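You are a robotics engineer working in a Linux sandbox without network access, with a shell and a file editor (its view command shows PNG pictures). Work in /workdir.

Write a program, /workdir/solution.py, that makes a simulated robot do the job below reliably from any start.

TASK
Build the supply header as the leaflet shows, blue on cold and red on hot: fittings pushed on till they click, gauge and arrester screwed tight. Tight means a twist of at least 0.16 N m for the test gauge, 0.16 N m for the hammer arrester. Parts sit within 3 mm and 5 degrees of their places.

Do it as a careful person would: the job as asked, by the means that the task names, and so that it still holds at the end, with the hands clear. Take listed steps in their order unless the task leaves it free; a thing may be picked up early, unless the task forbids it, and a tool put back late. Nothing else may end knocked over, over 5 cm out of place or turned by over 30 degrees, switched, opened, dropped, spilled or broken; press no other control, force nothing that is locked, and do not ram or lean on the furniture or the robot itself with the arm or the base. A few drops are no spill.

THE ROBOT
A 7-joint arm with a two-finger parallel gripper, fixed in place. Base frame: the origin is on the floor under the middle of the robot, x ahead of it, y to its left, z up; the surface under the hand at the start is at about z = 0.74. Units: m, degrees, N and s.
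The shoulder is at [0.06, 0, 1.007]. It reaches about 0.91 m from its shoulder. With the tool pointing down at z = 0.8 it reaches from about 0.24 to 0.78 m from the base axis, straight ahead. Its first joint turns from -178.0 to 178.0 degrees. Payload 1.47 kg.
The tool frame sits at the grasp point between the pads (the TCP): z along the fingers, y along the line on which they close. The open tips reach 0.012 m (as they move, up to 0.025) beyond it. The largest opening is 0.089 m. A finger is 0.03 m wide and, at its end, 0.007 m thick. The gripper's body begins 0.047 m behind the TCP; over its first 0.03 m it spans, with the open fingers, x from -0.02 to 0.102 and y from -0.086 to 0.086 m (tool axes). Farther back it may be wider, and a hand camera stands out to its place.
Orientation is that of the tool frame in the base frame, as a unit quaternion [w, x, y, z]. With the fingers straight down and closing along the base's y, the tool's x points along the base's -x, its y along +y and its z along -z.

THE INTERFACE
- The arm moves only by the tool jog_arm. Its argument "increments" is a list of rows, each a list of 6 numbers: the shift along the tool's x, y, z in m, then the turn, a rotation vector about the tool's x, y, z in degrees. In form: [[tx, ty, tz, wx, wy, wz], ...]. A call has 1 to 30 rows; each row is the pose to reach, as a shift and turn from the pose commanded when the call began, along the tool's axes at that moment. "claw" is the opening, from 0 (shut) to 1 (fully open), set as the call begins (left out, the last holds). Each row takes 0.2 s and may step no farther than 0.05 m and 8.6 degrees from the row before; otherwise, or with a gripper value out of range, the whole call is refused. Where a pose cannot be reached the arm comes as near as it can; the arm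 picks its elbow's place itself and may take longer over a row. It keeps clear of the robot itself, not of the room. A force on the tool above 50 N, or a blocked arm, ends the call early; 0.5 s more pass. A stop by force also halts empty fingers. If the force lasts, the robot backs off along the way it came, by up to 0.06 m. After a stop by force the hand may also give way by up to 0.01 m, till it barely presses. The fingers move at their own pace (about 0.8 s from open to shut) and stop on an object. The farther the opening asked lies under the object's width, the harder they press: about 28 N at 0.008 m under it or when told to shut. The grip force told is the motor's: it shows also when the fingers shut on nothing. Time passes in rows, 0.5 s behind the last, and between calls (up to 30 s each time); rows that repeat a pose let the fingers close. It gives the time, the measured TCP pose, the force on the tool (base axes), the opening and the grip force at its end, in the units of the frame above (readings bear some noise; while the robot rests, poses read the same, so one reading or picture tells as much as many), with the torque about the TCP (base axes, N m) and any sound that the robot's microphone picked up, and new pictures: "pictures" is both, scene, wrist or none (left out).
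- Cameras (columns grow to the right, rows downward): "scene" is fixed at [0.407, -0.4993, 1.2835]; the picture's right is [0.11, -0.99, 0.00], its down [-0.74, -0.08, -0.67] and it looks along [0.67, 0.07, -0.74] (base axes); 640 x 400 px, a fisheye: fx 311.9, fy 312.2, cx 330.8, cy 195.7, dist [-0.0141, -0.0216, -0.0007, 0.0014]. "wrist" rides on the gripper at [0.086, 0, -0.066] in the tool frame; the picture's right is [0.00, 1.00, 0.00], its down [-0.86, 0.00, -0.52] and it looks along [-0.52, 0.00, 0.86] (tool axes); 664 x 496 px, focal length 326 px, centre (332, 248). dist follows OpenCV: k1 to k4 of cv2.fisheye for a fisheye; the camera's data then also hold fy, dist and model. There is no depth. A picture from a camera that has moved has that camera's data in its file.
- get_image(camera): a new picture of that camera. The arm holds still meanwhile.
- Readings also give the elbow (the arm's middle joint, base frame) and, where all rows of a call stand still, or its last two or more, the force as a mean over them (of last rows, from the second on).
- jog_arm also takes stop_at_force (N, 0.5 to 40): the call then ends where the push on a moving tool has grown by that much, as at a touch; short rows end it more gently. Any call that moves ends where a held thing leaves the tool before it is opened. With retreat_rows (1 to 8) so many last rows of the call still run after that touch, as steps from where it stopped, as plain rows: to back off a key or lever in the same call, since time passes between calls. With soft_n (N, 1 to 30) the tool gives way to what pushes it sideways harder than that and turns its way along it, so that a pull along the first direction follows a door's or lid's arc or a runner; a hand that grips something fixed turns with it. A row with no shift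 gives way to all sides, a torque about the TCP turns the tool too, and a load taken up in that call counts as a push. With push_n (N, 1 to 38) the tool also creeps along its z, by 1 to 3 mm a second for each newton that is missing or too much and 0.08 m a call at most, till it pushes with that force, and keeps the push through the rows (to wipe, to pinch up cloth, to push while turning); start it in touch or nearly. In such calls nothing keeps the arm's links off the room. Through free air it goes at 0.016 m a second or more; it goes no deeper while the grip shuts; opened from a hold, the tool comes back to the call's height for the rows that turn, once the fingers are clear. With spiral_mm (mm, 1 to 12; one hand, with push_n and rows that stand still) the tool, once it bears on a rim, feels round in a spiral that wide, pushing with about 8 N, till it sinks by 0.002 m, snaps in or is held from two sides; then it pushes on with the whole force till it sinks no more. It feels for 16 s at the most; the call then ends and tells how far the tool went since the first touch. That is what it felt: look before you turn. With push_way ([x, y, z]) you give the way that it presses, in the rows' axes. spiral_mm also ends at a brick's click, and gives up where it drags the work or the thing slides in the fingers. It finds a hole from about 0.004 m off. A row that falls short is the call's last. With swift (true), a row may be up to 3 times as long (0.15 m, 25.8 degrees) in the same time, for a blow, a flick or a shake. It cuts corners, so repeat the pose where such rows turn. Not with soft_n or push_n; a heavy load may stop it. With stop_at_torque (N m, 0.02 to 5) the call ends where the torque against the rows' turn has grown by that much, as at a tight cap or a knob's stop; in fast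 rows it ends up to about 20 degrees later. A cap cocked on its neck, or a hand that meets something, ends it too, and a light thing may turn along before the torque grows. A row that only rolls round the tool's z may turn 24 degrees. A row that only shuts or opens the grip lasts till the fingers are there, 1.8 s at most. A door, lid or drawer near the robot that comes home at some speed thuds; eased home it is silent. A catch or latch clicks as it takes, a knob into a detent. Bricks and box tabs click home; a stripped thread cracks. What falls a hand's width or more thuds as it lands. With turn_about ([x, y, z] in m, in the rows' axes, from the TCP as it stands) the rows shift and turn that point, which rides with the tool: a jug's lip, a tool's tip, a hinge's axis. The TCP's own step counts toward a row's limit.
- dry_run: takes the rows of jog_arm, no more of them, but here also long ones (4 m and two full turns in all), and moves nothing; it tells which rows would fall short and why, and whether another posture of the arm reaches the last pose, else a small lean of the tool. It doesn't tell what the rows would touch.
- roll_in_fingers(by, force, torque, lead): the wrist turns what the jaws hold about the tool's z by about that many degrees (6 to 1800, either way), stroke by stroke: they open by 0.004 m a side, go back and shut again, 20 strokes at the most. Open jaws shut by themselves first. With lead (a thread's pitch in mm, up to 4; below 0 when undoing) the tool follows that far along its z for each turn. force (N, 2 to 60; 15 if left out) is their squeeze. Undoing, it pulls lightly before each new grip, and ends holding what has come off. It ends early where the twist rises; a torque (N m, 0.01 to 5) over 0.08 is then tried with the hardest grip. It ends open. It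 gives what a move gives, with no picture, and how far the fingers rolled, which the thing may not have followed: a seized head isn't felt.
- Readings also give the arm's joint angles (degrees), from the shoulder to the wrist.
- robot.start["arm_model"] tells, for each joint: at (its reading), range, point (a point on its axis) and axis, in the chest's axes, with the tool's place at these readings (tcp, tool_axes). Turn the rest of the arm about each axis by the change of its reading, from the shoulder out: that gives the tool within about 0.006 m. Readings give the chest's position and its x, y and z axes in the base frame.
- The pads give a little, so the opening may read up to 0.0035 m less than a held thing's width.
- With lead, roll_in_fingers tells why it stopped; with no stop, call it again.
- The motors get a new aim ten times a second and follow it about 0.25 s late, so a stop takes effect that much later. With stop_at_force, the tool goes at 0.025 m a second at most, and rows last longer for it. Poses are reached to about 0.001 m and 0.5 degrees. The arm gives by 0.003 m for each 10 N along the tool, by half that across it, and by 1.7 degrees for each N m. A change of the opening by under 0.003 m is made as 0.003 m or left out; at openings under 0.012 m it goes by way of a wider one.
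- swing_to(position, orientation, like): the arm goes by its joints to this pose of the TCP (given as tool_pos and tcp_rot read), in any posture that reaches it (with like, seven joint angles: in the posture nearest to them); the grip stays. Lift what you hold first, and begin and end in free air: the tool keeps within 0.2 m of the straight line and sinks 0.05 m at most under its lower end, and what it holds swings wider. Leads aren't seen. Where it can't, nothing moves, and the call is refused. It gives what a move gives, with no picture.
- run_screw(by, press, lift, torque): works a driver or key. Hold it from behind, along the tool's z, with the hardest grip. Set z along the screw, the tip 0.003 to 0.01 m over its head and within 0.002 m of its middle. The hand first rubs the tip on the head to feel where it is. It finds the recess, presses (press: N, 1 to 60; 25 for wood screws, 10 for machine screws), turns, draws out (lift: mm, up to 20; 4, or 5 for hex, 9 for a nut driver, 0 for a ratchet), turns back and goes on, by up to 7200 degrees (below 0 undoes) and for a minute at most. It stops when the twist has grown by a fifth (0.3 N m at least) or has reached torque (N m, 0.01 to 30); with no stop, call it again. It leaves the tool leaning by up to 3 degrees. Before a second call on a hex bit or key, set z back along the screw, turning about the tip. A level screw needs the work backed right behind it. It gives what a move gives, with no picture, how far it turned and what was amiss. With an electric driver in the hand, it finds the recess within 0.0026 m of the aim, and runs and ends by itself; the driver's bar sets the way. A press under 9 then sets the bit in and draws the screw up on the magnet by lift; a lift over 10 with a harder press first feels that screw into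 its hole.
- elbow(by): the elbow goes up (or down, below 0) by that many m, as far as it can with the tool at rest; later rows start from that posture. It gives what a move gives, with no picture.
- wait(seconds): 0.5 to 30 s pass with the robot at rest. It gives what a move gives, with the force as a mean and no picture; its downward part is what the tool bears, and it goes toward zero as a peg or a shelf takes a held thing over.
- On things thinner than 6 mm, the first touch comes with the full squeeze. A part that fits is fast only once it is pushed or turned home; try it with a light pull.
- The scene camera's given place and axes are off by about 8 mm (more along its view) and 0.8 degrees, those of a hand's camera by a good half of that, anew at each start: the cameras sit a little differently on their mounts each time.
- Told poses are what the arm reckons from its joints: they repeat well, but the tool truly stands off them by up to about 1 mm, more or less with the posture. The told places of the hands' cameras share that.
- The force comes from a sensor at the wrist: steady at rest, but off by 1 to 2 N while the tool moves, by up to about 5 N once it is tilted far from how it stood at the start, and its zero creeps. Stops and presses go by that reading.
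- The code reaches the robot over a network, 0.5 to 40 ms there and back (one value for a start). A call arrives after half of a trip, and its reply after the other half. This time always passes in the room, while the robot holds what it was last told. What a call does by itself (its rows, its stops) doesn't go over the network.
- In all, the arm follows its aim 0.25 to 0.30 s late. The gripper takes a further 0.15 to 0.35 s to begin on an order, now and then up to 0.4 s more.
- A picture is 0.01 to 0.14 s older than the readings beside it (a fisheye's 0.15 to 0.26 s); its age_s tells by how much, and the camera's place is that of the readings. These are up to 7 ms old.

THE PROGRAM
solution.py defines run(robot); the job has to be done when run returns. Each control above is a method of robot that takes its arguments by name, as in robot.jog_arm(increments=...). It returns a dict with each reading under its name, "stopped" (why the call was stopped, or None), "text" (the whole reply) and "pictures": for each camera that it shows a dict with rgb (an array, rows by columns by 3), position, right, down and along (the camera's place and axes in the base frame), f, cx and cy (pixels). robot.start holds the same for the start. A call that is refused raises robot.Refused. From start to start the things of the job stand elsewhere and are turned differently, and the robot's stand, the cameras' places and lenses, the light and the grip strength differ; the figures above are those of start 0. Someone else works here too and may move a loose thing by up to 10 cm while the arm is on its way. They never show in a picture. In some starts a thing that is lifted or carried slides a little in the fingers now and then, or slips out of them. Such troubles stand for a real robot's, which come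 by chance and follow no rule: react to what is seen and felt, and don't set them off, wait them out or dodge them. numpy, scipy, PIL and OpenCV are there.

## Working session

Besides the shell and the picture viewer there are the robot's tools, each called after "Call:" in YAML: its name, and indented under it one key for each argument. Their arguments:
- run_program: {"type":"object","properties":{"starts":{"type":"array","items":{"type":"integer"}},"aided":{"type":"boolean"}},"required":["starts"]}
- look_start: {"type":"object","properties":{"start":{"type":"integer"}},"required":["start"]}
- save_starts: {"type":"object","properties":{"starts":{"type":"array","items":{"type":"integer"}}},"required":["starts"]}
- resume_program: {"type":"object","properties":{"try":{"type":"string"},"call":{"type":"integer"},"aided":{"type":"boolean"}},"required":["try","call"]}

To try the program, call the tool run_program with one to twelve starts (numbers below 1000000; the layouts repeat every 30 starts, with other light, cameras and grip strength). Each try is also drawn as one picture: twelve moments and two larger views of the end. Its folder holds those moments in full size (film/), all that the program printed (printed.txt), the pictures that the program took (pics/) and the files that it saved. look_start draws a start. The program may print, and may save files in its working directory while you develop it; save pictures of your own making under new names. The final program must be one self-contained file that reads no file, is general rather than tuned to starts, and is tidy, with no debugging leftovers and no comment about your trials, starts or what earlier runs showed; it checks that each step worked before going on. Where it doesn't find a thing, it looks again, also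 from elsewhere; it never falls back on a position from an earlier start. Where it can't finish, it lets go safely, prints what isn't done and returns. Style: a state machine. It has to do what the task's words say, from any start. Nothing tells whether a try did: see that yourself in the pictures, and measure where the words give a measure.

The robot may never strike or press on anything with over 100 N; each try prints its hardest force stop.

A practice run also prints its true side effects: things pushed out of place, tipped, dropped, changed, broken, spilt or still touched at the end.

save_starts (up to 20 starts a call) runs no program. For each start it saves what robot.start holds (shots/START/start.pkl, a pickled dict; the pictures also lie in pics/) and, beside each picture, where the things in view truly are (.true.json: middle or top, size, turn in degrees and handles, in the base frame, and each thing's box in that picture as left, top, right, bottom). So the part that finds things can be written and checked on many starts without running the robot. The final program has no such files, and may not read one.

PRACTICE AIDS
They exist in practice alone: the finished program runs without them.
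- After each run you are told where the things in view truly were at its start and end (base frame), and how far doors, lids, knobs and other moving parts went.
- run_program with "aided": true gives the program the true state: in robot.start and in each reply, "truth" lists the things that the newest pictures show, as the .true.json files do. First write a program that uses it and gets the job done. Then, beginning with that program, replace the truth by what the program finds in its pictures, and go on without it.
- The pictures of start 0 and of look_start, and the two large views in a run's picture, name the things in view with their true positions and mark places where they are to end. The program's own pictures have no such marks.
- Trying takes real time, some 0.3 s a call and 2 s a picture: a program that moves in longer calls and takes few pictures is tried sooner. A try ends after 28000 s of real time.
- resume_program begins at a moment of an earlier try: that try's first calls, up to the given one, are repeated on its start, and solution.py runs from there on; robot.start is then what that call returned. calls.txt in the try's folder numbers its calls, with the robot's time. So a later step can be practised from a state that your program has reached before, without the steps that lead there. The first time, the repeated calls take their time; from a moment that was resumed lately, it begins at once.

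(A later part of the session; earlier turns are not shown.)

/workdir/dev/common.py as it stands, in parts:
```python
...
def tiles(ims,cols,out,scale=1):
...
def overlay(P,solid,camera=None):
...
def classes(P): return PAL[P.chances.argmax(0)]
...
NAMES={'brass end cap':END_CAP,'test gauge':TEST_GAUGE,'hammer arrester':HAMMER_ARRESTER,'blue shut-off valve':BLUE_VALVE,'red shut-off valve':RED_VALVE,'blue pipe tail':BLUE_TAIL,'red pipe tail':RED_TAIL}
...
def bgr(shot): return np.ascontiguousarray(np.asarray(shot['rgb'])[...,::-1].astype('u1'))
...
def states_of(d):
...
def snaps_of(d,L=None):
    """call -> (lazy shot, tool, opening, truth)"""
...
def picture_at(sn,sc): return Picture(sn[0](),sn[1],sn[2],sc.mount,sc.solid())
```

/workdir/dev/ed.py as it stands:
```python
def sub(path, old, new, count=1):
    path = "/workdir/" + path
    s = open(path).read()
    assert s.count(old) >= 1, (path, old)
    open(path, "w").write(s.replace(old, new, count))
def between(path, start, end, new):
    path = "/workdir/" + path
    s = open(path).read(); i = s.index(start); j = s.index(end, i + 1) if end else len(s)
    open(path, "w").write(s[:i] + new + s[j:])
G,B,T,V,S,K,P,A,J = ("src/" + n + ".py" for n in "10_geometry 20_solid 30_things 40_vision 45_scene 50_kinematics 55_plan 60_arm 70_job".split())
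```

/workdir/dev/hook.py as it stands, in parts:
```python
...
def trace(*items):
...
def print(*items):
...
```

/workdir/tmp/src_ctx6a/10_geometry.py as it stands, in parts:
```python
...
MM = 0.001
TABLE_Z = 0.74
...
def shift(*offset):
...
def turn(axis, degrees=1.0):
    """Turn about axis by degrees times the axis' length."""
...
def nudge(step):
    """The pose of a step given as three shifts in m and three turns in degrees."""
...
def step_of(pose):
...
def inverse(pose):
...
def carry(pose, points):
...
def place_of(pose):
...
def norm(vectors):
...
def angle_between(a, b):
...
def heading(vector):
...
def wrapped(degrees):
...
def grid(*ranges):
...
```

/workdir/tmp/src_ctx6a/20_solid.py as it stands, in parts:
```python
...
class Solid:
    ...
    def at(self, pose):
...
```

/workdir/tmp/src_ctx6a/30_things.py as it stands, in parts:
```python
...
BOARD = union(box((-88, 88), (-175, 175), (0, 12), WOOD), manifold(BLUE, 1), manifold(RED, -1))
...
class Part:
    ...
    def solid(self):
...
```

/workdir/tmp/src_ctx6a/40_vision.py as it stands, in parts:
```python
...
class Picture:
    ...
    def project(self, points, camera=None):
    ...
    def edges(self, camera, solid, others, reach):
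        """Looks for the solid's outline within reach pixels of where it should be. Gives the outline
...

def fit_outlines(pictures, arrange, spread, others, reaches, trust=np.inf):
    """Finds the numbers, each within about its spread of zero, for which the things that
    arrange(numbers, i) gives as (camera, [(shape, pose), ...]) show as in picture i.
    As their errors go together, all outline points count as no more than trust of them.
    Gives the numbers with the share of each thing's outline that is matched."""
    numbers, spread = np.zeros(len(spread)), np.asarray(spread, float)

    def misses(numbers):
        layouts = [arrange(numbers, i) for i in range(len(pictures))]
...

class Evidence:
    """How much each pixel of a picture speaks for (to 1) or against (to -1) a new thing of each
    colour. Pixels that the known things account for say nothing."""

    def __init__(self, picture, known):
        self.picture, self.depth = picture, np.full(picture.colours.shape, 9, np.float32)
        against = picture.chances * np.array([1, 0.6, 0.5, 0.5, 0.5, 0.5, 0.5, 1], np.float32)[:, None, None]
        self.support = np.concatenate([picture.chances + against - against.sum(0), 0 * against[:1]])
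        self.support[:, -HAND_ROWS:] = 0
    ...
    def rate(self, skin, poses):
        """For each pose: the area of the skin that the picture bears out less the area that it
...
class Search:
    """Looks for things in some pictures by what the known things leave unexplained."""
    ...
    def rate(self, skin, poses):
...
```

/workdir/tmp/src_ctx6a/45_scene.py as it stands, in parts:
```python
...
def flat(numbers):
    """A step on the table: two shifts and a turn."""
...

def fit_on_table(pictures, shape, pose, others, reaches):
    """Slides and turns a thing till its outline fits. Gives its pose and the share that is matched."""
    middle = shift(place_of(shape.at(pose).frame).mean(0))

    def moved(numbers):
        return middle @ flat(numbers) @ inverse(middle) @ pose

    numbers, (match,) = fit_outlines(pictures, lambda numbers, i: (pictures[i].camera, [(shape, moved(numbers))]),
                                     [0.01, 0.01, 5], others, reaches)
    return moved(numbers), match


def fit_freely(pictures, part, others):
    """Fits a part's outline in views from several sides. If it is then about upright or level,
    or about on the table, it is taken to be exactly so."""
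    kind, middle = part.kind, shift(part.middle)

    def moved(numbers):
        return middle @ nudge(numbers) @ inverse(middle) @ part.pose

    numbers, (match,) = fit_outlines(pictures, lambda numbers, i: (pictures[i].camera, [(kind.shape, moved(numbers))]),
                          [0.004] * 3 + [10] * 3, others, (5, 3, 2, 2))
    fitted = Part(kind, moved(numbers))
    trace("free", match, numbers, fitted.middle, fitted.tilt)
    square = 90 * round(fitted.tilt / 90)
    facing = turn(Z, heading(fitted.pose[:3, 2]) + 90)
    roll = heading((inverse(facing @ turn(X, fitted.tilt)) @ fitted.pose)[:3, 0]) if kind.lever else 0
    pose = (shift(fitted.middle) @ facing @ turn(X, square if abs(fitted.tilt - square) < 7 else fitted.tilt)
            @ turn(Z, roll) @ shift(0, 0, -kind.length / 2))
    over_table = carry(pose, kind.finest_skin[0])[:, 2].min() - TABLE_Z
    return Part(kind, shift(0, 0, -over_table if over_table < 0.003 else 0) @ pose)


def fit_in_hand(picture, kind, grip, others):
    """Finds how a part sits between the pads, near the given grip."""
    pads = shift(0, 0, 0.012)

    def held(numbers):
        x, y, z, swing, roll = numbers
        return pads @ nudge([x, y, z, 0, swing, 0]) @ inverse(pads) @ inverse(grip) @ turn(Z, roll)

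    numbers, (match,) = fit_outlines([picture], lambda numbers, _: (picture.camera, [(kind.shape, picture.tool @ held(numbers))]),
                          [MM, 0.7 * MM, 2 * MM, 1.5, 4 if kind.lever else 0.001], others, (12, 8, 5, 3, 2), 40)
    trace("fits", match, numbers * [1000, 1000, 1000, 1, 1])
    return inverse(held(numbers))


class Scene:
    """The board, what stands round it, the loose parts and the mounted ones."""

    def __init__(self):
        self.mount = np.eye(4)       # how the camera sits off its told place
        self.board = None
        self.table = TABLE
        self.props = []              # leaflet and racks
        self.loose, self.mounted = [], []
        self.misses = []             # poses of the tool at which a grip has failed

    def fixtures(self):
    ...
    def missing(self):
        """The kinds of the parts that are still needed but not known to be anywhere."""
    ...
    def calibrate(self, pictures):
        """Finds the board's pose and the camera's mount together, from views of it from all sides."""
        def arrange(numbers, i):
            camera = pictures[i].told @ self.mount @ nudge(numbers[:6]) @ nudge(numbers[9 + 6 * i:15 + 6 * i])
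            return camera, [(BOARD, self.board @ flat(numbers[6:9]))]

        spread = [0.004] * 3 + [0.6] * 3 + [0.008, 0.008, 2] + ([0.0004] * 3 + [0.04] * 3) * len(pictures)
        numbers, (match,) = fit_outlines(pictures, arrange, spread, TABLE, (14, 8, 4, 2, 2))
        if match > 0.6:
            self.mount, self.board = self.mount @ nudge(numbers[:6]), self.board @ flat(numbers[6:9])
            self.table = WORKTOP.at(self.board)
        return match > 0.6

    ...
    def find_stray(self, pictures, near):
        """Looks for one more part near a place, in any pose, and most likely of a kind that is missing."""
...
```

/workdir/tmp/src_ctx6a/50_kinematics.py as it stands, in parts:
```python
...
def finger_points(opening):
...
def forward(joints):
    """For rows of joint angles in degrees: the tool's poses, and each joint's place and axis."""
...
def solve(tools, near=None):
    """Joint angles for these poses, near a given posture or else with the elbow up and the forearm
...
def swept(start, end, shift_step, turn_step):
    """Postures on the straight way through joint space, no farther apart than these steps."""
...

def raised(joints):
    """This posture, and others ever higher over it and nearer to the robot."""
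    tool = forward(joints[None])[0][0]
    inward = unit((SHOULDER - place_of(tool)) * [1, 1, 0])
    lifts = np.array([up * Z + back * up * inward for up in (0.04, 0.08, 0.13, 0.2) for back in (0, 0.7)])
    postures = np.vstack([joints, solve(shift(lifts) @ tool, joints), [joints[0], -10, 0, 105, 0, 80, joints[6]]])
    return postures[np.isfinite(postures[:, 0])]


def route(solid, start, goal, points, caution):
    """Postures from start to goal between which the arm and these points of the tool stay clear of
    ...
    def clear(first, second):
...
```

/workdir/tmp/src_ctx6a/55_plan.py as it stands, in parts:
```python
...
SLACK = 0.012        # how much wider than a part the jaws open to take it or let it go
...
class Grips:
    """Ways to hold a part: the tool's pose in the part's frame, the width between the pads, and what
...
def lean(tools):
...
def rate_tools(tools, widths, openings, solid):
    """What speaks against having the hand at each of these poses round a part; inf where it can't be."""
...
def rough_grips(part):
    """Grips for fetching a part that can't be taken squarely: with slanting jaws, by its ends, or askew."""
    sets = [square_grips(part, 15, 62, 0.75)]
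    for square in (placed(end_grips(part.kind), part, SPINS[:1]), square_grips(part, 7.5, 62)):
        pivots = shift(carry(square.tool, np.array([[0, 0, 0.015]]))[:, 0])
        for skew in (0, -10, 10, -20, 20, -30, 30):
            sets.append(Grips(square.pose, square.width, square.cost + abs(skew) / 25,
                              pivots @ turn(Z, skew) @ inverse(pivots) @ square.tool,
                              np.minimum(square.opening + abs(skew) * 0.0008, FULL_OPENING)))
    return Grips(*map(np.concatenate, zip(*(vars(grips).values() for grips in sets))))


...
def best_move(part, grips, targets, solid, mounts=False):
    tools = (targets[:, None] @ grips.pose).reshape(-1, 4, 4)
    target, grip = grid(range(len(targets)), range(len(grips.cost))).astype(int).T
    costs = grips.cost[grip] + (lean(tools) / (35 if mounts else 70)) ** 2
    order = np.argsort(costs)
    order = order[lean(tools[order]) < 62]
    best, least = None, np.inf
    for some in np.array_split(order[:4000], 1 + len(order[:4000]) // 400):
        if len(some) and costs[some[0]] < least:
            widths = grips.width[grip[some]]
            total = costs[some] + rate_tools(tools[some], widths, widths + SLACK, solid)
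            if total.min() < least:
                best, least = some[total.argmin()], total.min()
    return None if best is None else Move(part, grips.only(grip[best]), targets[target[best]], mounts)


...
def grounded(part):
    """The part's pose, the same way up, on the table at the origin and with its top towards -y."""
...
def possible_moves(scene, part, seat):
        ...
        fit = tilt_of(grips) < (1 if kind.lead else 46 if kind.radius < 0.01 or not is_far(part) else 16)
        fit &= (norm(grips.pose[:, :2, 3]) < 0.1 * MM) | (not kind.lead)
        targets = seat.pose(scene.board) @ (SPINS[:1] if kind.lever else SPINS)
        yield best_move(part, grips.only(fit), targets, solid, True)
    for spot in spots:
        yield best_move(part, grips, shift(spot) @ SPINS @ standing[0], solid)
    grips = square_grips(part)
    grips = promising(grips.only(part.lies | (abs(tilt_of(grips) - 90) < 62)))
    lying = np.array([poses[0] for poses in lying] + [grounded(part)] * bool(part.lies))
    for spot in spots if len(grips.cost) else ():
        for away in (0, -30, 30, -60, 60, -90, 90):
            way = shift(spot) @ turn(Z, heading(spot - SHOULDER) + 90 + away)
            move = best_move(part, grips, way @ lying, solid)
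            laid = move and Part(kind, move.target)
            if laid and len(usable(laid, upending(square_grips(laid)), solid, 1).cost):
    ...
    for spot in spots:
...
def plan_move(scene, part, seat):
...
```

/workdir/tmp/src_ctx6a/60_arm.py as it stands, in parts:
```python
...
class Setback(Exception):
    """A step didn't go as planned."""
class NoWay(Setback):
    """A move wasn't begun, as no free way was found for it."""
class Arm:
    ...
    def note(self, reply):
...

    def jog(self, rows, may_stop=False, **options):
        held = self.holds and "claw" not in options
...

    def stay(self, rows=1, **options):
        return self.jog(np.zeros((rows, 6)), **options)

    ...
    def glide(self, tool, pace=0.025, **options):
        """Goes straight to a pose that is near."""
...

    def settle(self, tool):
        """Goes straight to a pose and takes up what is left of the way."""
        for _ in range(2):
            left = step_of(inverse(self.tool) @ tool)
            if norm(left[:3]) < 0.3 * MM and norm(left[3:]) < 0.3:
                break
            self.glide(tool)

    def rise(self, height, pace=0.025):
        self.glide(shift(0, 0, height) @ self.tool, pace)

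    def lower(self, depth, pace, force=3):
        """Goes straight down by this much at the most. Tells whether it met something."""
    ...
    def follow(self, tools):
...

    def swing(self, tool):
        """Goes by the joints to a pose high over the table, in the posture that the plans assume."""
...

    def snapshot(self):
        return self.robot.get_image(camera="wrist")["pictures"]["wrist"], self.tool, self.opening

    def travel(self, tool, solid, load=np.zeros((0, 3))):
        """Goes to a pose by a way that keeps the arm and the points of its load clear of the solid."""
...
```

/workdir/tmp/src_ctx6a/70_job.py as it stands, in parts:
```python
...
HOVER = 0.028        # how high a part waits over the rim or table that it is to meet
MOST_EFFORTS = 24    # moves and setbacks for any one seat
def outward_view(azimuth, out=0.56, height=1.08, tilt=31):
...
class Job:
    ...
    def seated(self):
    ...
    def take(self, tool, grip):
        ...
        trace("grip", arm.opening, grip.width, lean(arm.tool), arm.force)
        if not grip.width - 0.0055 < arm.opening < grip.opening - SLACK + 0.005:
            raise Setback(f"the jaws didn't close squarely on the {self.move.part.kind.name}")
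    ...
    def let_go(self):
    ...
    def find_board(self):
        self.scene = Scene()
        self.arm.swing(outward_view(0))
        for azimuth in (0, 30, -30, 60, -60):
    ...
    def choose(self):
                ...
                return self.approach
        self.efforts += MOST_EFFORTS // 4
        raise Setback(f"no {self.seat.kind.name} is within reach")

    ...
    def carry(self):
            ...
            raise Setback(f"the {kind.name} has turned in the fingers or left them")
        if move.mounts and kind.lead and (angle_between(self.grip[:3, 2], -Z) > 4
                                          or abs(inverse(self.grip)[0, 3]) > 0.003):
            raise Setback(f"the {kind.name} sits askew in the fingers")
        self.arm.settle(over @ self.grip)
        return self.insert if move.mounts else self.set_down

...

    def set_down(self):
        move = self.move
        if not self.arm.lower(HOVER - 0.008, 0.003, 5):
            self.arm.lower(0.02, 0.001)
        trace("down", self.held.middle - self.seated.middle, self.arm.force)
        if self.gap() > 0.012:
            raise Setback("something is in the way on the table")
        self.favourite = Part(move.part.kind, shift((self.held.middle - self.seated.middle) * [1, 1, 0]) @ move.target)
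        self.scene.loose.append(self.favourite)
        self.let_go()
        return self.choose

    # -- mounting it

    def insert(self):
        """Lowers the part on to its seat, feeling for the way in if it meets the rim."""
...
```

```bash
cd /workdir; cat runs/020_*/trace.txt | grep fits | awk '{print $3}' | sed 's/[0-9.]*mm/0.0/' | sort -n | awk '{a[int($1*10)]++} END{for(i=0;i<11;i++) print i/10,a[i]+0}'; grep -H fits runs/020_*/trace.txt | awk '$3<0.55 || $3~/mm/' | cut -c1-120; sed -n '/^\[505\]/,/^\[600\]/p' runs/020_start32/trace.txt | head -40; grep -n "^\[5[0-9][0-9]\]" runs/020_start32/trace.txt | cut -c1-150 | head -40
```

```text
0 3
0.1 2
0.2 9
0.3 16
0.4 20
0.5 41
0.6 96
0.7 41
0.8 39
0.9 31
1 4
runs/020_start30/trace.txt:[124] fits 0.39 [0.1, 0.3, 0.4, 0.0, -0.0]
runs/020_start30/trace.txt:[148] fits 0.51 [-0.5, 0.1, -0.2, -0.5, 0.0]
runs/020_start30/trace.txt:[179] fits 0.36 [-0.6, -0.0, -0.4, 0.7, 0.0]
runs/020_start30/trace.txt:[298] fits 0.53 [-0.3, -0.0, 0.2, 0.6, 0.1]
runs/020_start30/trace.txt:[369] fits 0.45 [-1.6, 0.7, 0.5, 0.7, -0.1]
runs/020_start30/trace.txt:[509] fits 0.50 [-0.4, 0.2, -0.3, 0.3, -0.3]
runs/020_start30/trace.txt:[599] fits 0.48 [0.4, 0.2, -0.9, 0.8, 0.1]
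runs/020_start32/trace.txt:[59] fits 0.45 [-0.7, 0.0, -0.5, 0.2, 0.0]
runs/020_start32/trace.txt:[116] fits 0.37 [-0.4, -0.0, -0.3, 0.3, 0.0]
runs/020_start32/trace.txt:[300] fits 0.52 [0.6, 1.4, 2.8, -0.1, 1.5]
runs/020_start32/trace.txt:[516] fits 0.16 [0.4, 0.7, 0.9, 0.9, -1.6]
runs/020_start32/trace.txt:[530] fits 0.22 [0.4, -0.1, -0.1, 0.6, -0.9]
runs/020_start32/trace.txt:[539] fits 0.20 [0.5, -0.0, 0.1, 0.7, -0.7]
runs/020_start32/trace.txt:[549] fits 0.20 [0.2, -0.4, 0.3, 0.6, -0.9]
runs/020_start32/trace.txt:[558] fits 0.25 [-0.1, 0.1, 1.9, 0.0, -2.1]
runs/020_start32/trace.txt:[568] fits 0.28 [1.2, -0.5, 5.1, 0.4, -4.3]
runs/020_start34/trace.txt:[282] fits 0.38 [0.3, -1.0, 0.2, -0.3, 0.0]
runs/020_start34/trace.txt:[416] fits 0.49 [0.3, -0.5, -0.7, -0.1, -0.0]
runs/020_start34/trace.txt:[552] fits 0.32 [-0.1, 0.2, -0.6, -1.7, 0.0]
runs/020_start34/trace.txt:[578] fits 0.33 [-0.1, 0.2, -1.6, -0.2, -0.0]
runs/020_start34/trace.txt:[709] fits 0.44 [-0.7, -0.5, 0.1, 1.3, 0.0]
runs/020_start34/trace.txt:[720] fits 0.41 [0.6, 0.6, -0.2, -1.2, -0.0]
runs/020_start34/trace.txt:[742] fits 0.47 [-0.7, -0.6, 0.2, 0.1, 0.0]
runs/020_start34/trace.txt:[2079] fits 0.51 [-0.1, -0.2, 0.6, -0.2, 0.0]
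runs/020_start35/trace.txt:[107] fits 0.48 [-0.4, -0.2, -0.1, 0.6, 0.0]
runs/020_start35/trace.txt:[201] fits 0.51 [-0.8, -0.5, 1.8, 0.3, 0.0]
runs/020_start35/trace.txt:[225] fits 0.31 [-0.1, 0.1, 0.6, 0.6, 0.0]
runs/020_start35/trace.txt:[691] fits 0.54 [0.1, 0.0, -0.2, -0.1, -0.0]
runs/020_start35/trace.txt:[723] fits 0.54 [0.3, -0.1, -0.0, -0.9, -0.0]
runs/020_start37/trace.txt:[60] fits 0.45 [-0.5, 0.4, 0.7, 0.2, 0.0]
runs/020_start37/trace.txt:[116] fits 0.33 [0.3, -0.2, 1.1, -0.1, -0.0]
runs/020_start37/trace.txt:[138] fits 0.31 [-1.3, 0.1, 0.1, 0.9, 0.0]
runs/020_start37/trace.txt:[485] fits 0.51 [-0.2, -0.0, 0.5, -0.3, -1.5]
runs/020_start37/trace.txt:[742] fits 0.53 [-0.7, 0.7, 0.8, 0.4, 0.7]
runs/020_start37/trace.txt:[767] fits 0.52 [0.4, 0.5, 1.9, -0.7, -1.4]
runs/020_start37/trace.txt:[965] fits 0.53 [-0.5, 0.4, 0.7, 0.6, -1.9]
runs/020_start37/trace.txt:[991] fits 0.53 [-0.8, 0.5, 0.3, -1.2, -1.2]
runs/020_start37/trace.txt:[1036] fits 0.51 [-0.3, 0.0, -0.8, -0.1, 0.0]
runs/020_start40/trace.txt:[81] fits 0.45 [-0.8, 0.2, -0.4, 0.5, 0.0]
runs/020_start40/trace.txt:[105] fits 0.50 [-1.0, 0.1, 2.5, -0.3, 0.0]
runs/020_start40/trace.txt:[138] fits 0.36 [-0.4, 0.3, 0.4, 0.6, 0.0]
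runs/020_start41/trace.txt:[81] fits 0.46 [-0.0, 0.4, -1.2, -0.3, -0.0]
runs/020_start41/trace.txt:[141] fits 0.33 [0.1, 0.5, -0.2, -0.0, -0.0]
runs/020_start41/trace.txt:[268] fits 0.49 [0.1, 0.3, 0.4, -0.9, 0.9]
runs/020_start41/trace.txt:[440] fits 0.49 [-0.8, 0.7, 1.4, 2.7, 0.5]
runs/020_start41/trace.txt:[510] fits 0.54 [0.0, 0.4, 0.1, -0.3, -0.0]
runs/020_start41/trace.txt:[576] fits 0.53 [-0.2, 0.4, -0.3, -0.8, 0.0]
runs/020_start41/trace.txt:[609] fits 0.54 [-0.1, 0.5, 0.5, 0.3, -0.0]
runs/020_start42/trace.txt:[131] fits 0.48 [-0.7, 0.2, 0.2, 0.5, 0.0]
runs/020_start42/trace.txt:[187] fits 0.37 [-0.8, -0.3, -0.5, 0.4, 0.0]
runs/020_start42/trace.txt:[838] fits 0.45 [-0.8, -0.3, -0.6, -1.1, 0.0]
runs/020_start49/trace.txt:[85] fits 0.43 [0.4, -0.6, -0.7, -0.7, -0.0]
runs/020_start49/trace.txt:[141] fits 0.30 [-0.2, -0.2, -0.2, 0.6, 0.0]
runs/020_start54/trace.txt:[104] fits 0.43 [0.2, 0.8, -0.1, -0.4, -0.0]
runs/020_start54/trace.txt:[249] fits 0.34 [-0.2, 0.6, -0.4, 0.2, -0.0]
runs/020_start54/trace.txt:[737] fits 28.8mm [1.0, 1.4, 2.9, -0.2, 0.0]
runs/020_start54/trace.txt:[747] fits 83.3mm [0.1, 2.0, 2.2, -0.5, 0.0]
runs/020_start54/trace.txt:[757] fits 90.2mm [-0.3, 0.0, -0.6, -0.2, 0.0]
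runs/020_start54/trace.txt:[765] fits 0.12 [0.8, 0.2, 2.7, 0.9, 0.0]
runs/020_start54/trace.txt:[775] fits 0.28 [2.8, -0.8, 5.6, -2.5, 0.0]
runs/020_start54/trace.txt:[784] fits 0.29 [0.3, -0.6, 0.7, -0.6, 0.0]
runs/020_start54/trace.txt:[792] fits 0.25 [-0.7, -0.3, 0.3, -0.9, 5.6]
runs/020_start56/trace.txt:[61] fits 0.41 [-1.6, 0.2, 1.2, 1.3, 0.0]
runs/020_start56/trace.txt:[117] fits 0.34 [-0.4, -0.2, 1.0, 0.7, 0.0]
runs/020_start56/trace.txt:[286] fits 0.27 [-0.5, -0.5, 5.0, 0.5, -0.3]
runs/020_start56/trace.txt:[413] fits 0.50 [-1.4, 0.5, 0.9, 0.6, 0.3]
runs/020_start56/trace.txt:[523] fits 0.54 [-0.2, 0.0, 0.5, 0.6, 0.3]
runs/020_start56/trace.txt:[623] fits 0.53 [-0.2, -0.5, -0.7, -0.6, -0.0]
runs/020_start58/trace.txt:[110] fits 0.41 [-1.5, 0.7, 1.4, 1.1, 0.0]
runs/020_start58/trace.txt:[166] fits 0.46 [-0.3, 0.6, 0.1, 0.1, 0.0]
runs/020_start58/trace.txt:[189] fits 0.34 [0.0, 0.4, -0.4, 0.1, -0.0]
108:[507] confirm 0.88 0.76
109:[507] see red valve [-0.6, 0.5, 0.0, 0.0, 0.0, -0.9] mount 12.0mm
110:[511] grip 40.0mm 40.0mm 0.11 [-0.3, 0.1, 0.2]
111:[516] fits 0.16 [0.4, 0.7, 0.9, 0.9, -1.6]
112:[519] touch 33.3mm [-0.7, 0.8, -0.4]
113:[520] ease 19.0mm [0.2, 1.5, -0.5]
114:[521] spiral 16.3mm None [-0.0006, 0.0013, -0.0001] [2.8, -0.2, 2.1]
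115:[522] ease 16.0mm [-0.5, 0.0, 13.7]
116:[523] ## the red valve didn't go on
117:[530] fits 0.22 [0.4, -0.1, -0.1, 0.6, -0.9]
118:[533] down [-0.6, -1.3, 15.6] [-0.6, 0.3, 0.6]
119:[533] ## something is in the way on the table
120:[539] fits 0.20 [0.5, -0.0, 0.1, 0.7, -0.7]
121:[542] down [-0.4, -0.0, 15.3] [-0.3, 0.4, 0.3]
122:[542] ## something is in the way on the table
123:[549] fits 0.20 [0.2, -0.4, 0.3, 0.6, -0.9]
124:[552] down [0.5, 0.1, 14.7] [-0.3, 0.4, 0.2]
125:[552] ## something is in the way on the table
126:[558] fits 0.25 [-0.1, 0.1, 1.9, 0.0, -2.1]
127:[561] down [-0.5, -0.3, 12.8] [-0.4, 0.7, 0.2]
128:[561] ## something is in the way on the table
129:[568] fits 0.28 [1.2, -0.5, 5.1, 0.4, -4.3]
130:[572] down [-0.1, -0.2, 7.7] [-0.6, 0.1, 0.3]
131:[580] confirm 0.87 0.73
132:[580] see red valve [-3.5, 1.1, 0.0, -0.0, 0.0, -10.2] mount 12.0mm
133:[585] grip 40.0mm 40.0mm 0.26 [-0.6, -0.3, -0.1]
134:[591] fits 0.57 [-0.4, 0.2, 1.1, -0.8, 1.8]
135:[595] touch 17.2mm [0.2, 0.8, -0.4]
136:[596] ease 0.8mm [1.9, 1.0, 1.4]
```

```bash
cd /workdir/dev; export OMP_NUM_THREADS=1 OPENBLAS_NUM_THREADS=1; cat > /tmp/e.py <<'E'
import sys; sys.path.insert(0,'/workdir/dev')
from ed import *
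between(S,'def fit_in_hand','class Scene','''def fit_in_hand(picture, kind, grip, others):
    """Finds how a part sits between the pads: near the given grip, unless it plainly has slid."""
    pads = shift(0, 0, 0.012)

    def fit(start):
        def held(numbers):
            x, y, z, swing, roll = numbers
            return pads @ nudge([x, y, z, 0, swing, 0]) @ inverse(pads) @ start @ turn(Z, roll)

        numbers, match = fit_outline([picture], kind.shape, lambda numbers: picture.tool @ held(numbers),
                                     [MM, 0.7 * MM, 2 * MM, 1.5, 4 if kind.lever else 0.001],
                                     others, (12, 8, 5, 3, 2), 40)
        trace("fits", match, step_of(held(numbers) @ grip))
        return inverse(held(numbers)), match

    near, near_match = fit(inverse(grip))
    if near_match > 0.5:
        return near
    slides = np.arange(-0.021, 0.022, 0.003)
    poses = pads @ nudge(grid(slides, [0], slides, [0], np.arange(-30, 31, 6), [0])) @ inverse(grip @ pads)
    far, far_match = fit(poses[Search([picture], others).rate(kind.fine_skin, picture.tool @ poses)[0].argmax()])
    return far if far_match > near_match + 0.15 else near


''')
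between(S,'def fit_on_table','    trace("free"','''def fit_outline(pictures, shape, pose_at, spread, others, reaches, trust=np.inf):
    """As fit_outlines, for cameras whose poses are known."""
    return fit_outlines(pictures, shape, lambda numbers, i: (pictures[i].camera, pose_at(numbers)),
                        spread, others, reaches, trust)


def fit_on_table(pictures, shape, pose, others, reaches):
    """Slides and turns a thing till its outline fits. Gives its pose and the share that is matched."""
    middle = shift(place_of(shape.at(pose).frame).mean(0))

    def moved(numbers):
        return middle @ flat(numbers) @ inverse(middle) @ pose

    numbers, match = fit_outline(pictures, shape, moved, [0.01, 0.01, 5], others, reaches)
    return moved(numbers), match


def fit_freely(pictures, part, others):
    """Fits a part's outline in views from several sides. If it is then about upright or level,
    or about on the table, it is taken to be exactly so."""
    kind, middle = part.kind, shift(part.middle)

    def moved(numbers):
        return middle @ nudge(numbers) @ inverse(middle) @ part.pose

    numbers, match = fit_outline(pictures, kind.shape, moved, [0.004] * 3 + [10] * 3, others, (5, 3, 2, 2))
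    fitted = Part(kind, moved(numbers))
''')
sub(S,"return camera, [(BOARD, self.board @ flat(numbers[6:9]))]","return camera, self.board @ flat(numbers[6:9])")
sub(S,"numbers, (match,) = fit_outlines(pictures, arrange,","numbers, match = fit_outlines(pictures, BOARD, arrange,")
between(V,'def fit_outlines','class Evidence','''def fit_outlines(pictures, shape, arrange, spread, others, reaches, trust=np.inf):
    """Finds the numbers, each within about its spread of zero, for which a shape shows as in picture i
    with the poses of camera and shape that arrange(numbers, i) gives. As their errors go together, all
    outline points count as no more than trust of them. Gives the numbers and the share that is matched."""
    numbers, spread = np.zeros(len(spread)), np.asarray(spread, float)

    def misses(numbers):
        layouts = [arrange(numbers, i) for i in range(len(pictures))]
        return np.concatenate([((picture.project(points, inverse(pose) @ camera) - pixels) * normals).sum(1)
                               for picture, (camera, pose), (points, normals, pixels, _)
                               in zip(pictures, layouts, found)])

    for reach in reaches:
        found = []
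        for i, picture in enumerate(pictures):
            camera, pose = arrange(numbers, i)
            points, *rest = picture.edges(camera, shape.at(pose), others, reach)
            found.append((carry(inverse(pose), points), *rest))
        miss = misses(numbers)
        slopes = np.array([(misses(numbers + 0.01 * row) - miss) / 0.01 for row in np.diag(spread)]).T
        step = np.zeros(len(spread))
        for width in np.geomspace(reach, max(0.5, reach / 5), 8):
            weighted = slopes.T / (1 + ((miss + slopes @ step) / width) ** 2) / 2 / max(1, len(miss) / trust)
            step = -np.linalg.solve(weighted @ slopes + np.eye(len(spread)), weighted @ miss + numbers / spread)
        numbers = numbers + step * spread
    return numbers, (abs(misses(numbers)) < 1.2).sum() / max(10, sum(tried for *_, tried in found))


''')
E
python /tmp/e.py; cat > t18.py <<'E'
# in-hand fits on logged pictures
from common import *
out=[]; S.trace=lambda *a:out.append(f'{a[1]:.2f} {(a[2]*[1000,1000,1000,1,1,1]).round().astype(int).tolist()}')
for d in sorted(glob.glob(f'/workdir/runs/{sys.argv[1]}')):
    SN=snaps_of(d); ST=states_of(d)
    for i in SN:
        st=ST.get(i)
        if st is None or st.grip is None: continue
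        out.clear(); t0=time.time(); fit_in_hand(picture_at(SN[i],st.scene),st.move.part.kind,st.grip,st.scene.solid())
        if len(out)>1 and (float(out[1][:4])>float(out[0][:4])+0.08 or float(out[0][:4])<0.29): print(d[-2:],i,st.move.part.kind.name,*out,'%.1fs'%(time.time()-t0),flush=True)
E
(python t18.py '020_start[34]*' > /tmp/a.txt &  python t18.py '020_start5*' >/tmp/b.txt; python t18.py '019*' >>/tmp/b.txt; wait); cat /tmp/a.txt /tmp/b.txt
```

```text
32 516 red valve 0.16 [0, 1, 1, 0, 1, 2] 0.37 [-5, 0, 21, 0, 2, 1] 0.6s
32 530 red valve 0.22 [0, 0, 0, 0, 1, 1] 0.35 [-3, -1, 18, 0, 7, 2] 0.5s
32 539 red valve 0.20 [0, 0, 0, 0, 1, 1] 0.31 [-6, -1, 19, 0, 7, 3] 0.5s
32 549 red valve 0.20 [0, 0, 0, 0, 1, 1] 0.43 [-5, -1, 19, 0, 0, 2] 0.5s
32 558 red valve 0.25 [0, 0, 2, 0, 0, 2] 0.36 [-6, -1, 19, 0, 7, 1] 0.5s
32 568 red valve 0.28 [2, -1, 5, 0, 0, 4] 0.34 [-9, -2, 19, 0, 0, 0] 0.5s
54 737 blue valve 0.03 [1, 1, 3, 0, 0, 0] 0.25 [5, 0, 21, 0, -30, 0] 0.6s
54 747 blue valve 0.08 [0, 2, 2, 0, 0, 0] 0.26 [2, 0, 21, 0, -23, 0] 0.5s
54 757 blue valve 0.09 [0, 0, -1, 0, 0, 0] 0.14 [2, -1, 22, -1, -24, 0] 0.5s
54 765 blue valve 0.12 [1, 0, 3, 0, 1, 0] 0.16 [2, -1, 21, 0, -23, 0] 0.5s
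54 775 blue valve 0.28 [3, -1, 6, 0, -3, 0] 0.18 [4, -1, 21, -1, -29, 0] 0.5s
54 792 blue valve 0.25 [-1, -4, 1, -6, -1, 0] 0.31 [-2, -1, 15, 0, -18, 0] 0.5s
56 286 blue valve 0.27 [-1, 0, 5, 0, 0, 0] 0.22 [0, 0, 9, -1, -11, -1] 0.6s
28 169 test gauge 0.27 [-1, 0, 1, 0, 0, 0] 0.13 [-16, 0, 20, 0, 6, 0] 0.5s
t8 138 test gauge 0.28 [-2, 0, 0, 0, 1, 0] 0.26 [-16, 0, 21, 0, 18, 0] 0.5s
```

```bash
cd /workdir/dev; export OMP_NUM_THREADS=1 OPENBLAS_NUM_THREADS=1; cat > t19.py <<'E'
from common import *
ims=[]
for r,i in (('32',516),('32',591),('54',737),('56',286)):
    d=f'/workdir/runs/020_start{r}'; SN=snaps_of(d); st=states_of(d)[i]; p=picture_at(SN[i],st.scene); k=st.move.part.kind
    g=fit_in_hand(p,k,st.grip,st.scene.solid()); c=lambda im:im[170:420,200:460]
    ims+=[c(bgr(SN[i][0]())),c(overlay(p,k.shape.at(p.tool@inverse(st.grip)))),c(overlay(p,k.shape.at(p.tool@inverse(g)))),c(classes(p))]
    print(r,i,step_of(inverse(st.grip)).round(3),SN[i][2],[ (t['centre'],t['tilt'],t['yaw']) for t in SN[i][3] if t['name'].endswith('valve') and norm(np.array(t['centre'])-place_of(p.tool))<0.07], carry(p.tool@inverse(st.grip),np.array([[0.007,0,0.031]])))
tiles(ims,4,'/workdir/tmp/a.png',1)
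E
python t19.py
```

```text
32 516 [   0.       0.007    0.041 -127.279  127.279    0.   ] 0.04 [([0.563, -0.125, 0.863], 1, -90.0)] [[ 0.5626 -0.1244  0.879 ]]
32 591 [   0.       0.007    0.041 -127.279  127.279    0.   ] 0.04 [([0.563, -0.126, 0.878], 0, -90.0)] [[ 0.5627 -0.1244  0.8783]]
54 737 [   0.037   -0.       0.022 -121.502  -11.699  121.502] 0.0147 [([0.41, 0.478, 0.763], 90, 139.0)] [[0.4131 0.4764 0.7879]]
56 286 [   0.02    -0.007    0.042  -85.023 -103.142   41.929] 0.0416 [([0.475, 0.286, 0.774], 90, -56.0)] [[0.4731 0.2856 0.7795]]
```

View /workdir/tmp/a.png

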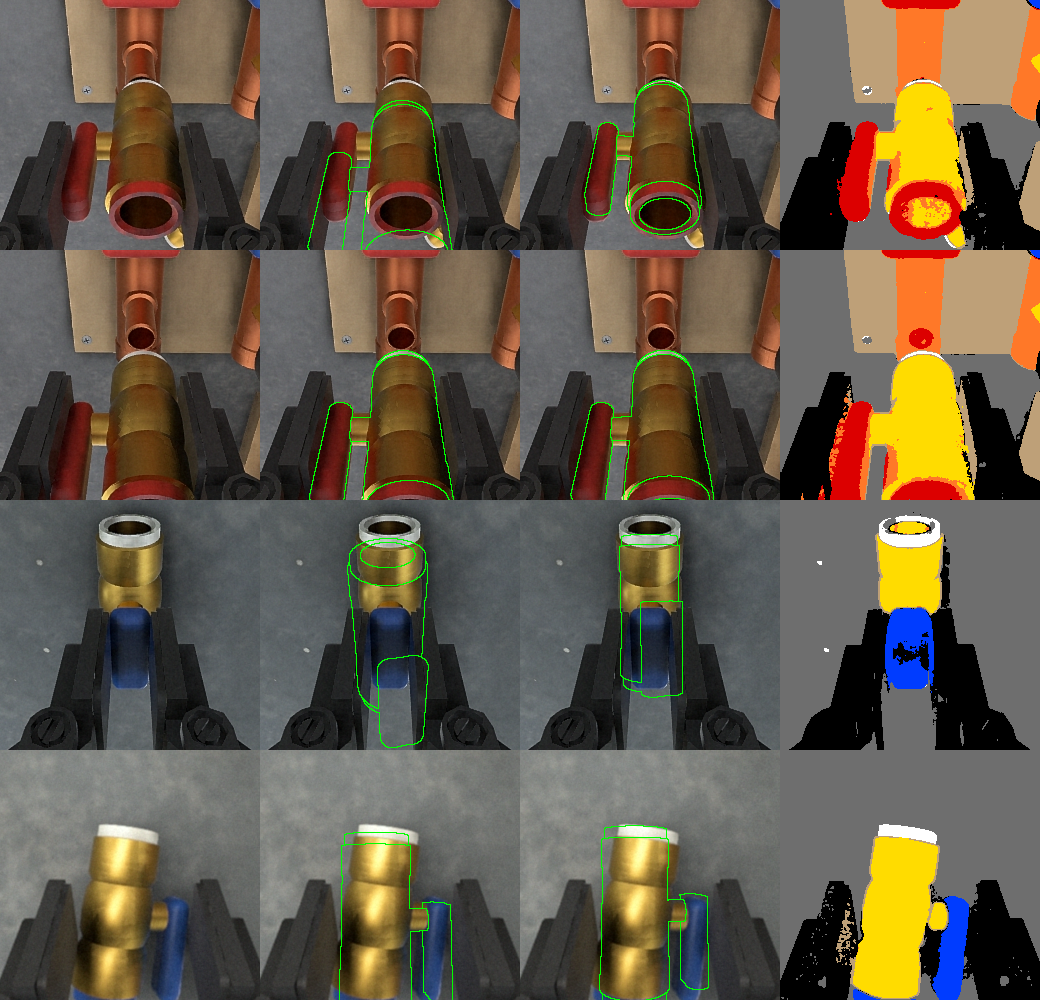

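```bash
cd /workdir/dev; export OMP_NUM_THREADS=1 OPENBLAS_NUM_THREADS=1; cat > /tmp/e.py <<'E'
import sys; sys.path.insert(0,'/workdir/dev')
from ed import *
sub(S,"    def fit(start):","    def fit(start, play):")
sub(S,"[MM, 0.7 * MM, 2 * MM, 1.5, 4 if","[play * MM, 0.7 * MM, play * 2 * MM, play * 1.5, 4 if")
sub(S,"fit(inverse(grip))","fit(inverse(grip), 1)")
sub(S,"    far, far_match = fit(poses[Search([picture], others).rate(kind.fine_skin, picture.tool @ poses)[0].argmax()])\n",
"    score, say = Search([picture], others).rate(kind.fine_skin, picture.tool @ poses)\n    far, far_match = fit(poses[(2 * score - say).argmax()], 4)\n")
# arm
between(A,'    def jog(self','    def stay','''    def command(self, control, may_stop=False, **arguments):
        held = self.holds and "claw" not in arguments
        reply = self.note(control(**arguments))
        if held and not self.holds:
            raise Setback("the part has left the fingers")
        if reply["stopped"] and not may_stop:
            raise Setback(reply["stopped"])
        return reply

    def jog(self, rows, **options):
        return self.command(self.robot.jog_arm, increments=np.asarray(rows, float).tolist(), **options)

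''')
between(A,'    def settle','    def rise','''    def settle(self, tool):
        """Goes straight to a pose and takes up what is left of the way."""
        for tries in range(3):
            left = step_of(inverse(self.tool) @ tool)
            if max(norm(left[:3]) / MM, norm(left[3:])) < (0.3 if tries < 2 else 3):
                return
            self.glide(tool)
        raise Setback("the arm doesn't get to where it should be")

''')
between(A,'    def swing','    def snapshot','''    def swing(self, joints):
        """Goes by the joints to a posture high over the table."""
        tool = forward(joints[None])[0][0]
        quaternion = np.roll(Rotation.from_matrix(tool[:3, :3]).as_quat(), 1)
        self.command(self.robot.swing_to, position=place_of(tool).tolist(), orientation=quaternion.tolist(),
                     like=joints.tolist())

''')
between(A,'    def travel',None,'''    def posture(self):
        """The posture that the plans assume for the present pose; the arm's own may have drifted from it."""
        planned = solve(self.tool[None])[0]
        return planned if abs(planned[6] - self.joints[6]) < 180 else self.joints

    def pass_to(self, goal, solid, points):
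        """Goes to a posture by a way that keeps the arm and these points of the tool clear of the solid."""
        ways = (route(solid, self.posture(), goal, points, caution) for caution in (1, 0.4))
        way = next((way for way in ways if way is not None), None)
        if way is None:
            raise NoWay("there is no free way")
        for start, end in zip(way, way[1:]):
            if (start != end).any():
                self.follow(forward(swept(start, end, 0.035, 6)[1:])[0])

    def travel(self, tool, solid, load):
        """Brings the tool with the points of its load to a pose. Long turns of the wrist make the elbow
        drift aside, which a swing high over the table spares or mends."""
        goal, points = solve(tool[None])[0], np.concatenate([finger_points(self.opening), load])
        if np.isnan(goal[0]):
            raise NoWay("the place is out of reach")
        posture = self.posture()
        drift = max(abs(posture - self.joints).max(), abs(self.joints[2]) - 20)
        if drift > 70 or not len(load) and (drift > 30 or abs(goal[6] - posture[6]) > 130):
            with suppress(NoWay, self.robot.Refused):
                self.pass_to(perch(posture), solid, points)
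                self.swing(perch(goal))
        self.pass_to(goal, solid, points)
        self.settle(tool)


''')
sub(K,'def raised(joints):','''def perch(joints):
    """A posture high over the table, with the base and the wrist turned as in the given one."""
    return np.array([joints[0], -10, 0, 105, 0, 80, joints[6]])


def raised(joints):''')
sub(K,"[joints[0], -10, 0, 105, 0, 80, joints[6]]])\n    return postures","perch(joints)])\n    return postures")
sub(J,"self.arm.swing(outward_view(0))","self.arm.swing(perch(np.zeros(7)))")
# set down
between(J,'    def set_down','    # -- mounting it','''    def set_down(self):
        move = self.move
        if not self.arm.lower(HOVER - 0.008, 0.003, 5):
            self.arm.lower(0.02, 0.001)
        off = self.held.middle - self.seated.middle
        trace("down", off, self.arm.force)
        self.let_go()
        if abs(off[2]) > 0.01:
            print(f"the {move.part.kind.name} didn't meet the table where it should")
            return self.look_around
        self.favourite = Part(move.part.kind, shift(off * [1, 1, 0]) @ move.target)
        self.scene.loose.append(self.favourite)
        return self.choose

''')
sub(J,'''        if move.mounts and kind.lead and (angle_between(self.grip[:3, 2], -Z) > 4
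                                          or abs(inverse(self.grip)[0, 3]) > 0.003):
            raise Setback(f"the {kind.name} sits askew in the fingers")
        self.arm.settle(over @ self.grip)
''','''        slid = step_of(inverse(move.grip.pose) @ self.grip)
        if move.mounts and (norm(slid[3:5]) > (4 if kind.lead else 10) or abs(slid[0]) > (3 if kind.lead else 8) * MM):
            raise Setback(f"the {kind.name} sits askew in the fingers")
        if norm(slid[3:]) < 15:
            self.arm.settle(over @ self.grip)
''')
sub(J,"grip.width - 0.0055 < arm.opening < grip.opening - SLACK + 0.005","grip.width - 0.0055 < arm.opening < max(grip.width, grip.opening - SLACK) + 0.005")
sub(J,'''        self.efforts += MOST_EFFORTS // 4
''','''        for part in parts:
            for other in sorted(scene.loose, key=lambda other: norm(other.middle - part.middle))[1:]:
                self.move = norm(other.middle - part.middle) < 0.1 and plan_move(scene, other, None)
                if self.move:
                    return self.approach
        self.efforts += MOST_EFFORTS // 4
''')
# planner
sub(P,"    lying = np.array([poses[0] for poses in lying] + [grounded(part)] * bool(part.lies))\n",
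"""    level = shift(0, 0, TABLE_Z + kind.radius) @ turn(X, 90) @ turn(Z, [0, 180]) @ shift(0, 0, -kind.length / 2)
    lying = np.array([*level, *[poses[0] for poses in lying], *[grounded(part)] * bool(part.lies)])
""")
sub(P,"(lean(tools) / (35 if mounts else 70)) ** 2\n","(lean(tools) / (35 if mounts else 70)) ** 2\n    costs += (angle_between(tools[:, :3, 0], grips.tool[grip, :3, 0]) / 300) ** 2\n")
sub(P,'''    return Grips(*map(np.concatenate, zip(''','''    sets += [Grips(grips.pose, grips.width, grips.cost + 1.5, grips.tool, grips.opening - SLACK / 2) for grips in sets]
    return Grips(*map(np.concatenate, zip(''')
E
python /tmp/e.py; grep -n "def travel" -A3 ../src/60_arm.py; (python t18.py '020_start32' > /tmp/a.txt; python t18.py '020_start5[46]' >> /tmp/a.txt; python t14.py 1 60 >> /tmp/a.txt) &  python t14.py 2 60 >/tmp/b.txt; wait; cat /tmp/a.txt /tmp/b.txt
```

```text
121:    def travel(self, tool, solid, load):
122-        """Brings the tool with the points of its load to a pose. Long turns of the wrist make the elbow
123-        drift aside, which a swing high over the table spares or mends."""
124-        goal, points = solve(tool[None])[0], np.concatenate([finger_points(self.opening), load])
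32 516 red valve 0.16 [0, 1, 1, 0, 1, 2] 0.64 [0, 1, 16, 0, 0, -1] 0.7s
32 530 red valve 0.22 [0, 0, 0, 0, 1, 1] 0.68 [0, 0, 15, 0, 3, -1] 0.7s
32 539 red valve 0.20 [0, 0, 0, 0, 1, 1] 0.70 [0, 0, 15, 0, 2, -1] 0.7s
32 549 red valve 0.20 [0, 0, 0, 0, 1, 1] 0.73 [-1, -1, 15, 0, 1, -2] 0.7s
32 558 red valve 0.25 [0, 0, 2, 0, 0, 2] 0.67 [-1, 0, 15, 0, 0, -2] 0.7s
32 568 red valve 0.28 [2, -1, 5, 0, 0, 4] 0.67 [-1, -1, 13, 0, 0, -3] 0.7s
54 737 blue valve 0.03 [1, 1, 3, 0, 0, 0] 0.37 [3, -1, 21, -3, -21, -1] 0.7s
54 747 blue valve 0.08 [0, 2, 2, 0, 0, 0] 0.42 [0, -2, 21, -4, -13, -1] 0.7s
54 757 blue valve 0.09 [0, 0, -1, 0, 0, 0] 0.00 [-24, 0, -19, 0, 30, 0] 0.7s
54 765 blue valve 0.12 [1, 0, 3, 0, 1, 0] 0.00 [-27, 0, -19, 0, 30, 0] 0.6s
54 775 blue valve 0.28 [3, -1, 6, 0, -3, 0] 0.29 [4, -2, 14, -1, -21, 0] 0.7s
54 792 blue valve 0.25 [-1, -4, 1, -6, -1, 0] 0.45 [-4, -4, 12, -5, -7, -1] 0.7s
56 286 blue valve 0.27 [-1, 0, 5, 0, 0, 0] 0.30 [0, 0, 7, 0, -6, 0] 0.5s
0 14 14 end cap [-0.011 -0.123  0.025] 90 FAIL
5 24 14 end cap [0.159 0.311 0.013] 90 FAIL
57 7 15 end cap [0.01  0.043 0.025] 90 FAIL
[(('A', 'free'), [0, 3]), (('A', 'touch'), [0, 2]), (('G', 'touch'), [0, 2]), (('c', 'free'), [0, 5]), (('c', 'on'), [2, 3]), (('c', 'touch'), [1, 10]), (('t', 'free'), [0, 3]), (('t', 'touch'), [0, 2]), (('v', 'free'), [0, 15]), (('v', 'touch'), [0, 15])]
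1 8 12 end cap [ 0.309 -0.385  0.013] 90 FAIL
8 15 0 hammer arrester [ 0.103 -0.124  0.015] 90 FAIL
20 9 15 end cap [-0.008  0.095  0.025] 90 FAIL
24 16 6 red valve [0.149 0.286 0.013] 90 FAIL
39 19 13 end cap [-0.005  0.093  0.025] 90 FAIL
55 12 15 end cap [0.068 0.098 0.025] 90 FAIL
[(('A', 'free'), [0, 2]), (('A', 'touch'), [1, 3]), (('c', 'free'), [1, 8]), (('c', 'on'), [3, 3]), (('c', 'touch'), [0, 4]), (('t', 'free'), [0, 5]), (('t', 'touch'), [0, 5]), (('v', 'free'), [0, 9]), (('v', 'on'), [0, 1]), (('v', 'touch'), [1, 20])]
```

```bash
cd /workdir/dev; export OMP_NUM_THREADS=1 OPENBLAS_NUM_THREADS=1; cat > /tmp/e.py <<'E'
import sys; sys.path.insert(0,'/workdir/dev')
from ed import *
sub(J,'''        if norm(slid[3:]) < 15:
            self.arm.settle(over @ self.grip)
''','''        tool, width = over @ self.grip, move.grip.width
        if norm(slid[3:]) < 10 or np.isfinite(rate_tools(tool[None], width, width, scene.solid())[0]):
            self.arm.settle(tool)
''')
E
python /tmp/e.py; cat > t13.py <<'E'
# stray search on the close looks after drops: t13.py run-glob
from common import *
for d in sorted(glob.glob(f'/workdir/runs/{sys.argv[1]}')):
    SN=snaps_of(d); ST=states_of(d); seen=[]
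    for line in open(d+'/trace.txt'):
        if ' inspect ' not in line: continue
        call=int(line[1:line.index(']')]); w=line.split('] ',1)[1]; n=int(w.split('] ')[1].split()[1]) if w.split('] ')[1].split()[1].isdigit() else 0
        ids=[i for i in SN if i<=call][-n:] if n else []
        if not ids: continue
        sc=ST[ids[-1]].scene; miss=sc.missing()
        known=[p.middle for p in sc.loose+sc.mounted]
        tr={tuple(t['centre']):t for i in ids for t in SN[i][3] if t['name'] in NAMES and min(norm(np.array(known)-t['centre']))>0.012}
        P=[picture_at(SN[i],sc) for i in ids]
        for c,t in tr.items():
            key=tuple(np.round(c,2))
            if seen.count(key)>1 or min(norm(p.project(np.array([c]))[0]-[332,200]) for p in P)>130: continue
            seen.append(key); t0=time.time(); part=sc.find_stray(P,np.array(c)+[0.005,-0.005,0])
            if not part: print(d[-11:],call,n,t['name'],c,t['tilt'],'NONE',flush=True); continue
            k=part.kind; m=carry(part.pose,np.array([[k.lever/2,0,k.length/2]]))[0]
            print(d[-11:],call,n,t['name'],'' if NAMES[t['name']] is k else 'WRONG '+k.name,'err',((c-m)*1000).round().astype(int),'tilt',t['tilt'],round(part.tilt),'dyaw',round(wrapped(heading(part.pose[:3,2])+90-t['yaw'])) if part.lies else '','%.0fs'%(time.time()-t0),flush=True)
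E
grep -h inspect ../runs/020_start30/trace.txt | head -3; python t13.py '020_start3*' > /tmp/a.txt & python t13.py '020_start[45]*' >/tmp/b.txt; wait; cat /tmp/a.txt /tmp/b.txt
```

```text
[80] inspect hammer arrester [0.3, -0.5, 0.8] 86.51 4 ('hammer arrester', array([ 0.3401, -0.5166,  0.7546]), 90)
[466] inspect red valve [0.7, -0.2, 0.7] 90.61 4 ('red valve', array([ 0.7437, -0.2171,  0.7526]), 90)
[698] inspect blue tail [0.9, 0.1, 0.7] 90.55 4 ('blue tail', array([0.8576, 0.0832, 0.7478]), 90)
020_start30 80 4 hammer arrester  err [ 2  0 -1] tilt 90 90 dyaw 0 4s
020_start30 466 4 red shut-off valve  err [2 1 0] tilt 90 90 dyaw 0 8s
020_start30 698 4 blue pipe tail  err [-1  1  0] tilt 90 90 dyaw 180 2s
020_start32 477 4 red shut-off valve  err [ 1 -1  0] tilt 90 90 dyaw 0 5s
020_start32 731 4 red shut-off valve  err [0 0 0] tilt 90 90 dyaw 0 6s
020_start34 87 4 brass end cap WRONG hammer arrester err [47 41 -1] tilt 180 90 dyaw 171 5s
020_start34 87 4 hammer arrester  err [ 0  0 -1] tilt 90 90 dyaw -180 10s
020_start34 105 4 brass end cap  err [0 0 0] tilt 180 180 dyaw  5s
020_start34 141 4 brass end cap  err [-1  0  0] tilt 0 0 dyaw  5s
020_start34 212 4 brass end cap  err [0 0 0] tilt 0 0 dyaw  9s
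020_start34 322 4 hammer arrester  err [-1  0 -1] tilt 90 90 dyaw -180 4s
020_start34 461 4 hammer arrester  err [ 0  0 -1] tilt 90 90 dyaw 180 6s
020_start34 513 4 brass end cap  err [-1  0  0] tilt 0 0 dyaw  5s
020_start34 636 4 hammer arrester  err [ 0  0 -1] tilt 90 90 dyaw 180 6s
020_start34 924 4 test gauge  err [-1 -1  0] tilt 0 0 dyaw  2s
020_start34 2131 4 brass end cap  err [0 0 0] tilt 0 0 dyaw  3s
020_start34 2131 4 test gauge (0.563, 0.588, 0.761) 64 NONE
020_start34 2165 4 test gauge (0.563, 0.588, 0.761) 64 NONE
020_start35 184 4 test gauge  err [-1  2 -1] tilt 62 59 dyaw -41 3s
020_start37 201 4 brass end cap  err [-2  1 -1] tilt 90 90 dyaw 178 6s
020_start37 371 4 blue shut-off valve  err [-2  0 -1] tilt 90 90 dyaw -1 8s
020_start37 555 4 blue shut-off valve  err [-2  1 -1] tilt 90 90 dyaw -1 7s
020_start37 859 4 red shut-off valve  err [-1  2 -1] tilt 90 90 dyaw 0 5s
020_start37 1099 4 blue pipe tail  err [-2  1  0] tilt 90 90 dyaw 179 3s
020_start37 1099 4 brass end cap (0.797, -0.087, 0.752) 90 NONE
020_start40 291 4 blue shut-off valve  err [ 0  0 -1] tilt 90 90 dyaw 0 7s
020_start40 648 4 blue pipe tail  err [0 0 0] tilt 90 90 dyaw 180 3s
020_start42 91 4 brass end cap  err [0 0 0] tilt 0 0 dyaw  6s
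020_start42 437 4 blue shut-off valve  err [-1  0  0] tilt 90 90 dyaw 0 8s
020_start42 454 4 blue pipe tail  err [0 0 1] tilt 0 0 dyaw  3s
020_start42 503 4 blue shut-off valve  err [0 1 0] tilt 90 90 dyaw 0 8s
020_start49 476 4 red shut-off valve  err [-1 -1 -1] tilt 90 90 dyaw 1 5s
020_start54 318 4 brass end cap  err [0 2 1] tilt 90 90 dyaw 0 4s
020_start54 575 4 blue shut-off valve  err [-1  1  0] tilt 90 90 dyaw 180 6s
020_start58 330 4 brass end cap  err [0 1 0] tilt 0 0 dyaw  3s
020_start58 369 4 brass end cap  err [0 0 0] tilt 0 0 dyaw  2s
```

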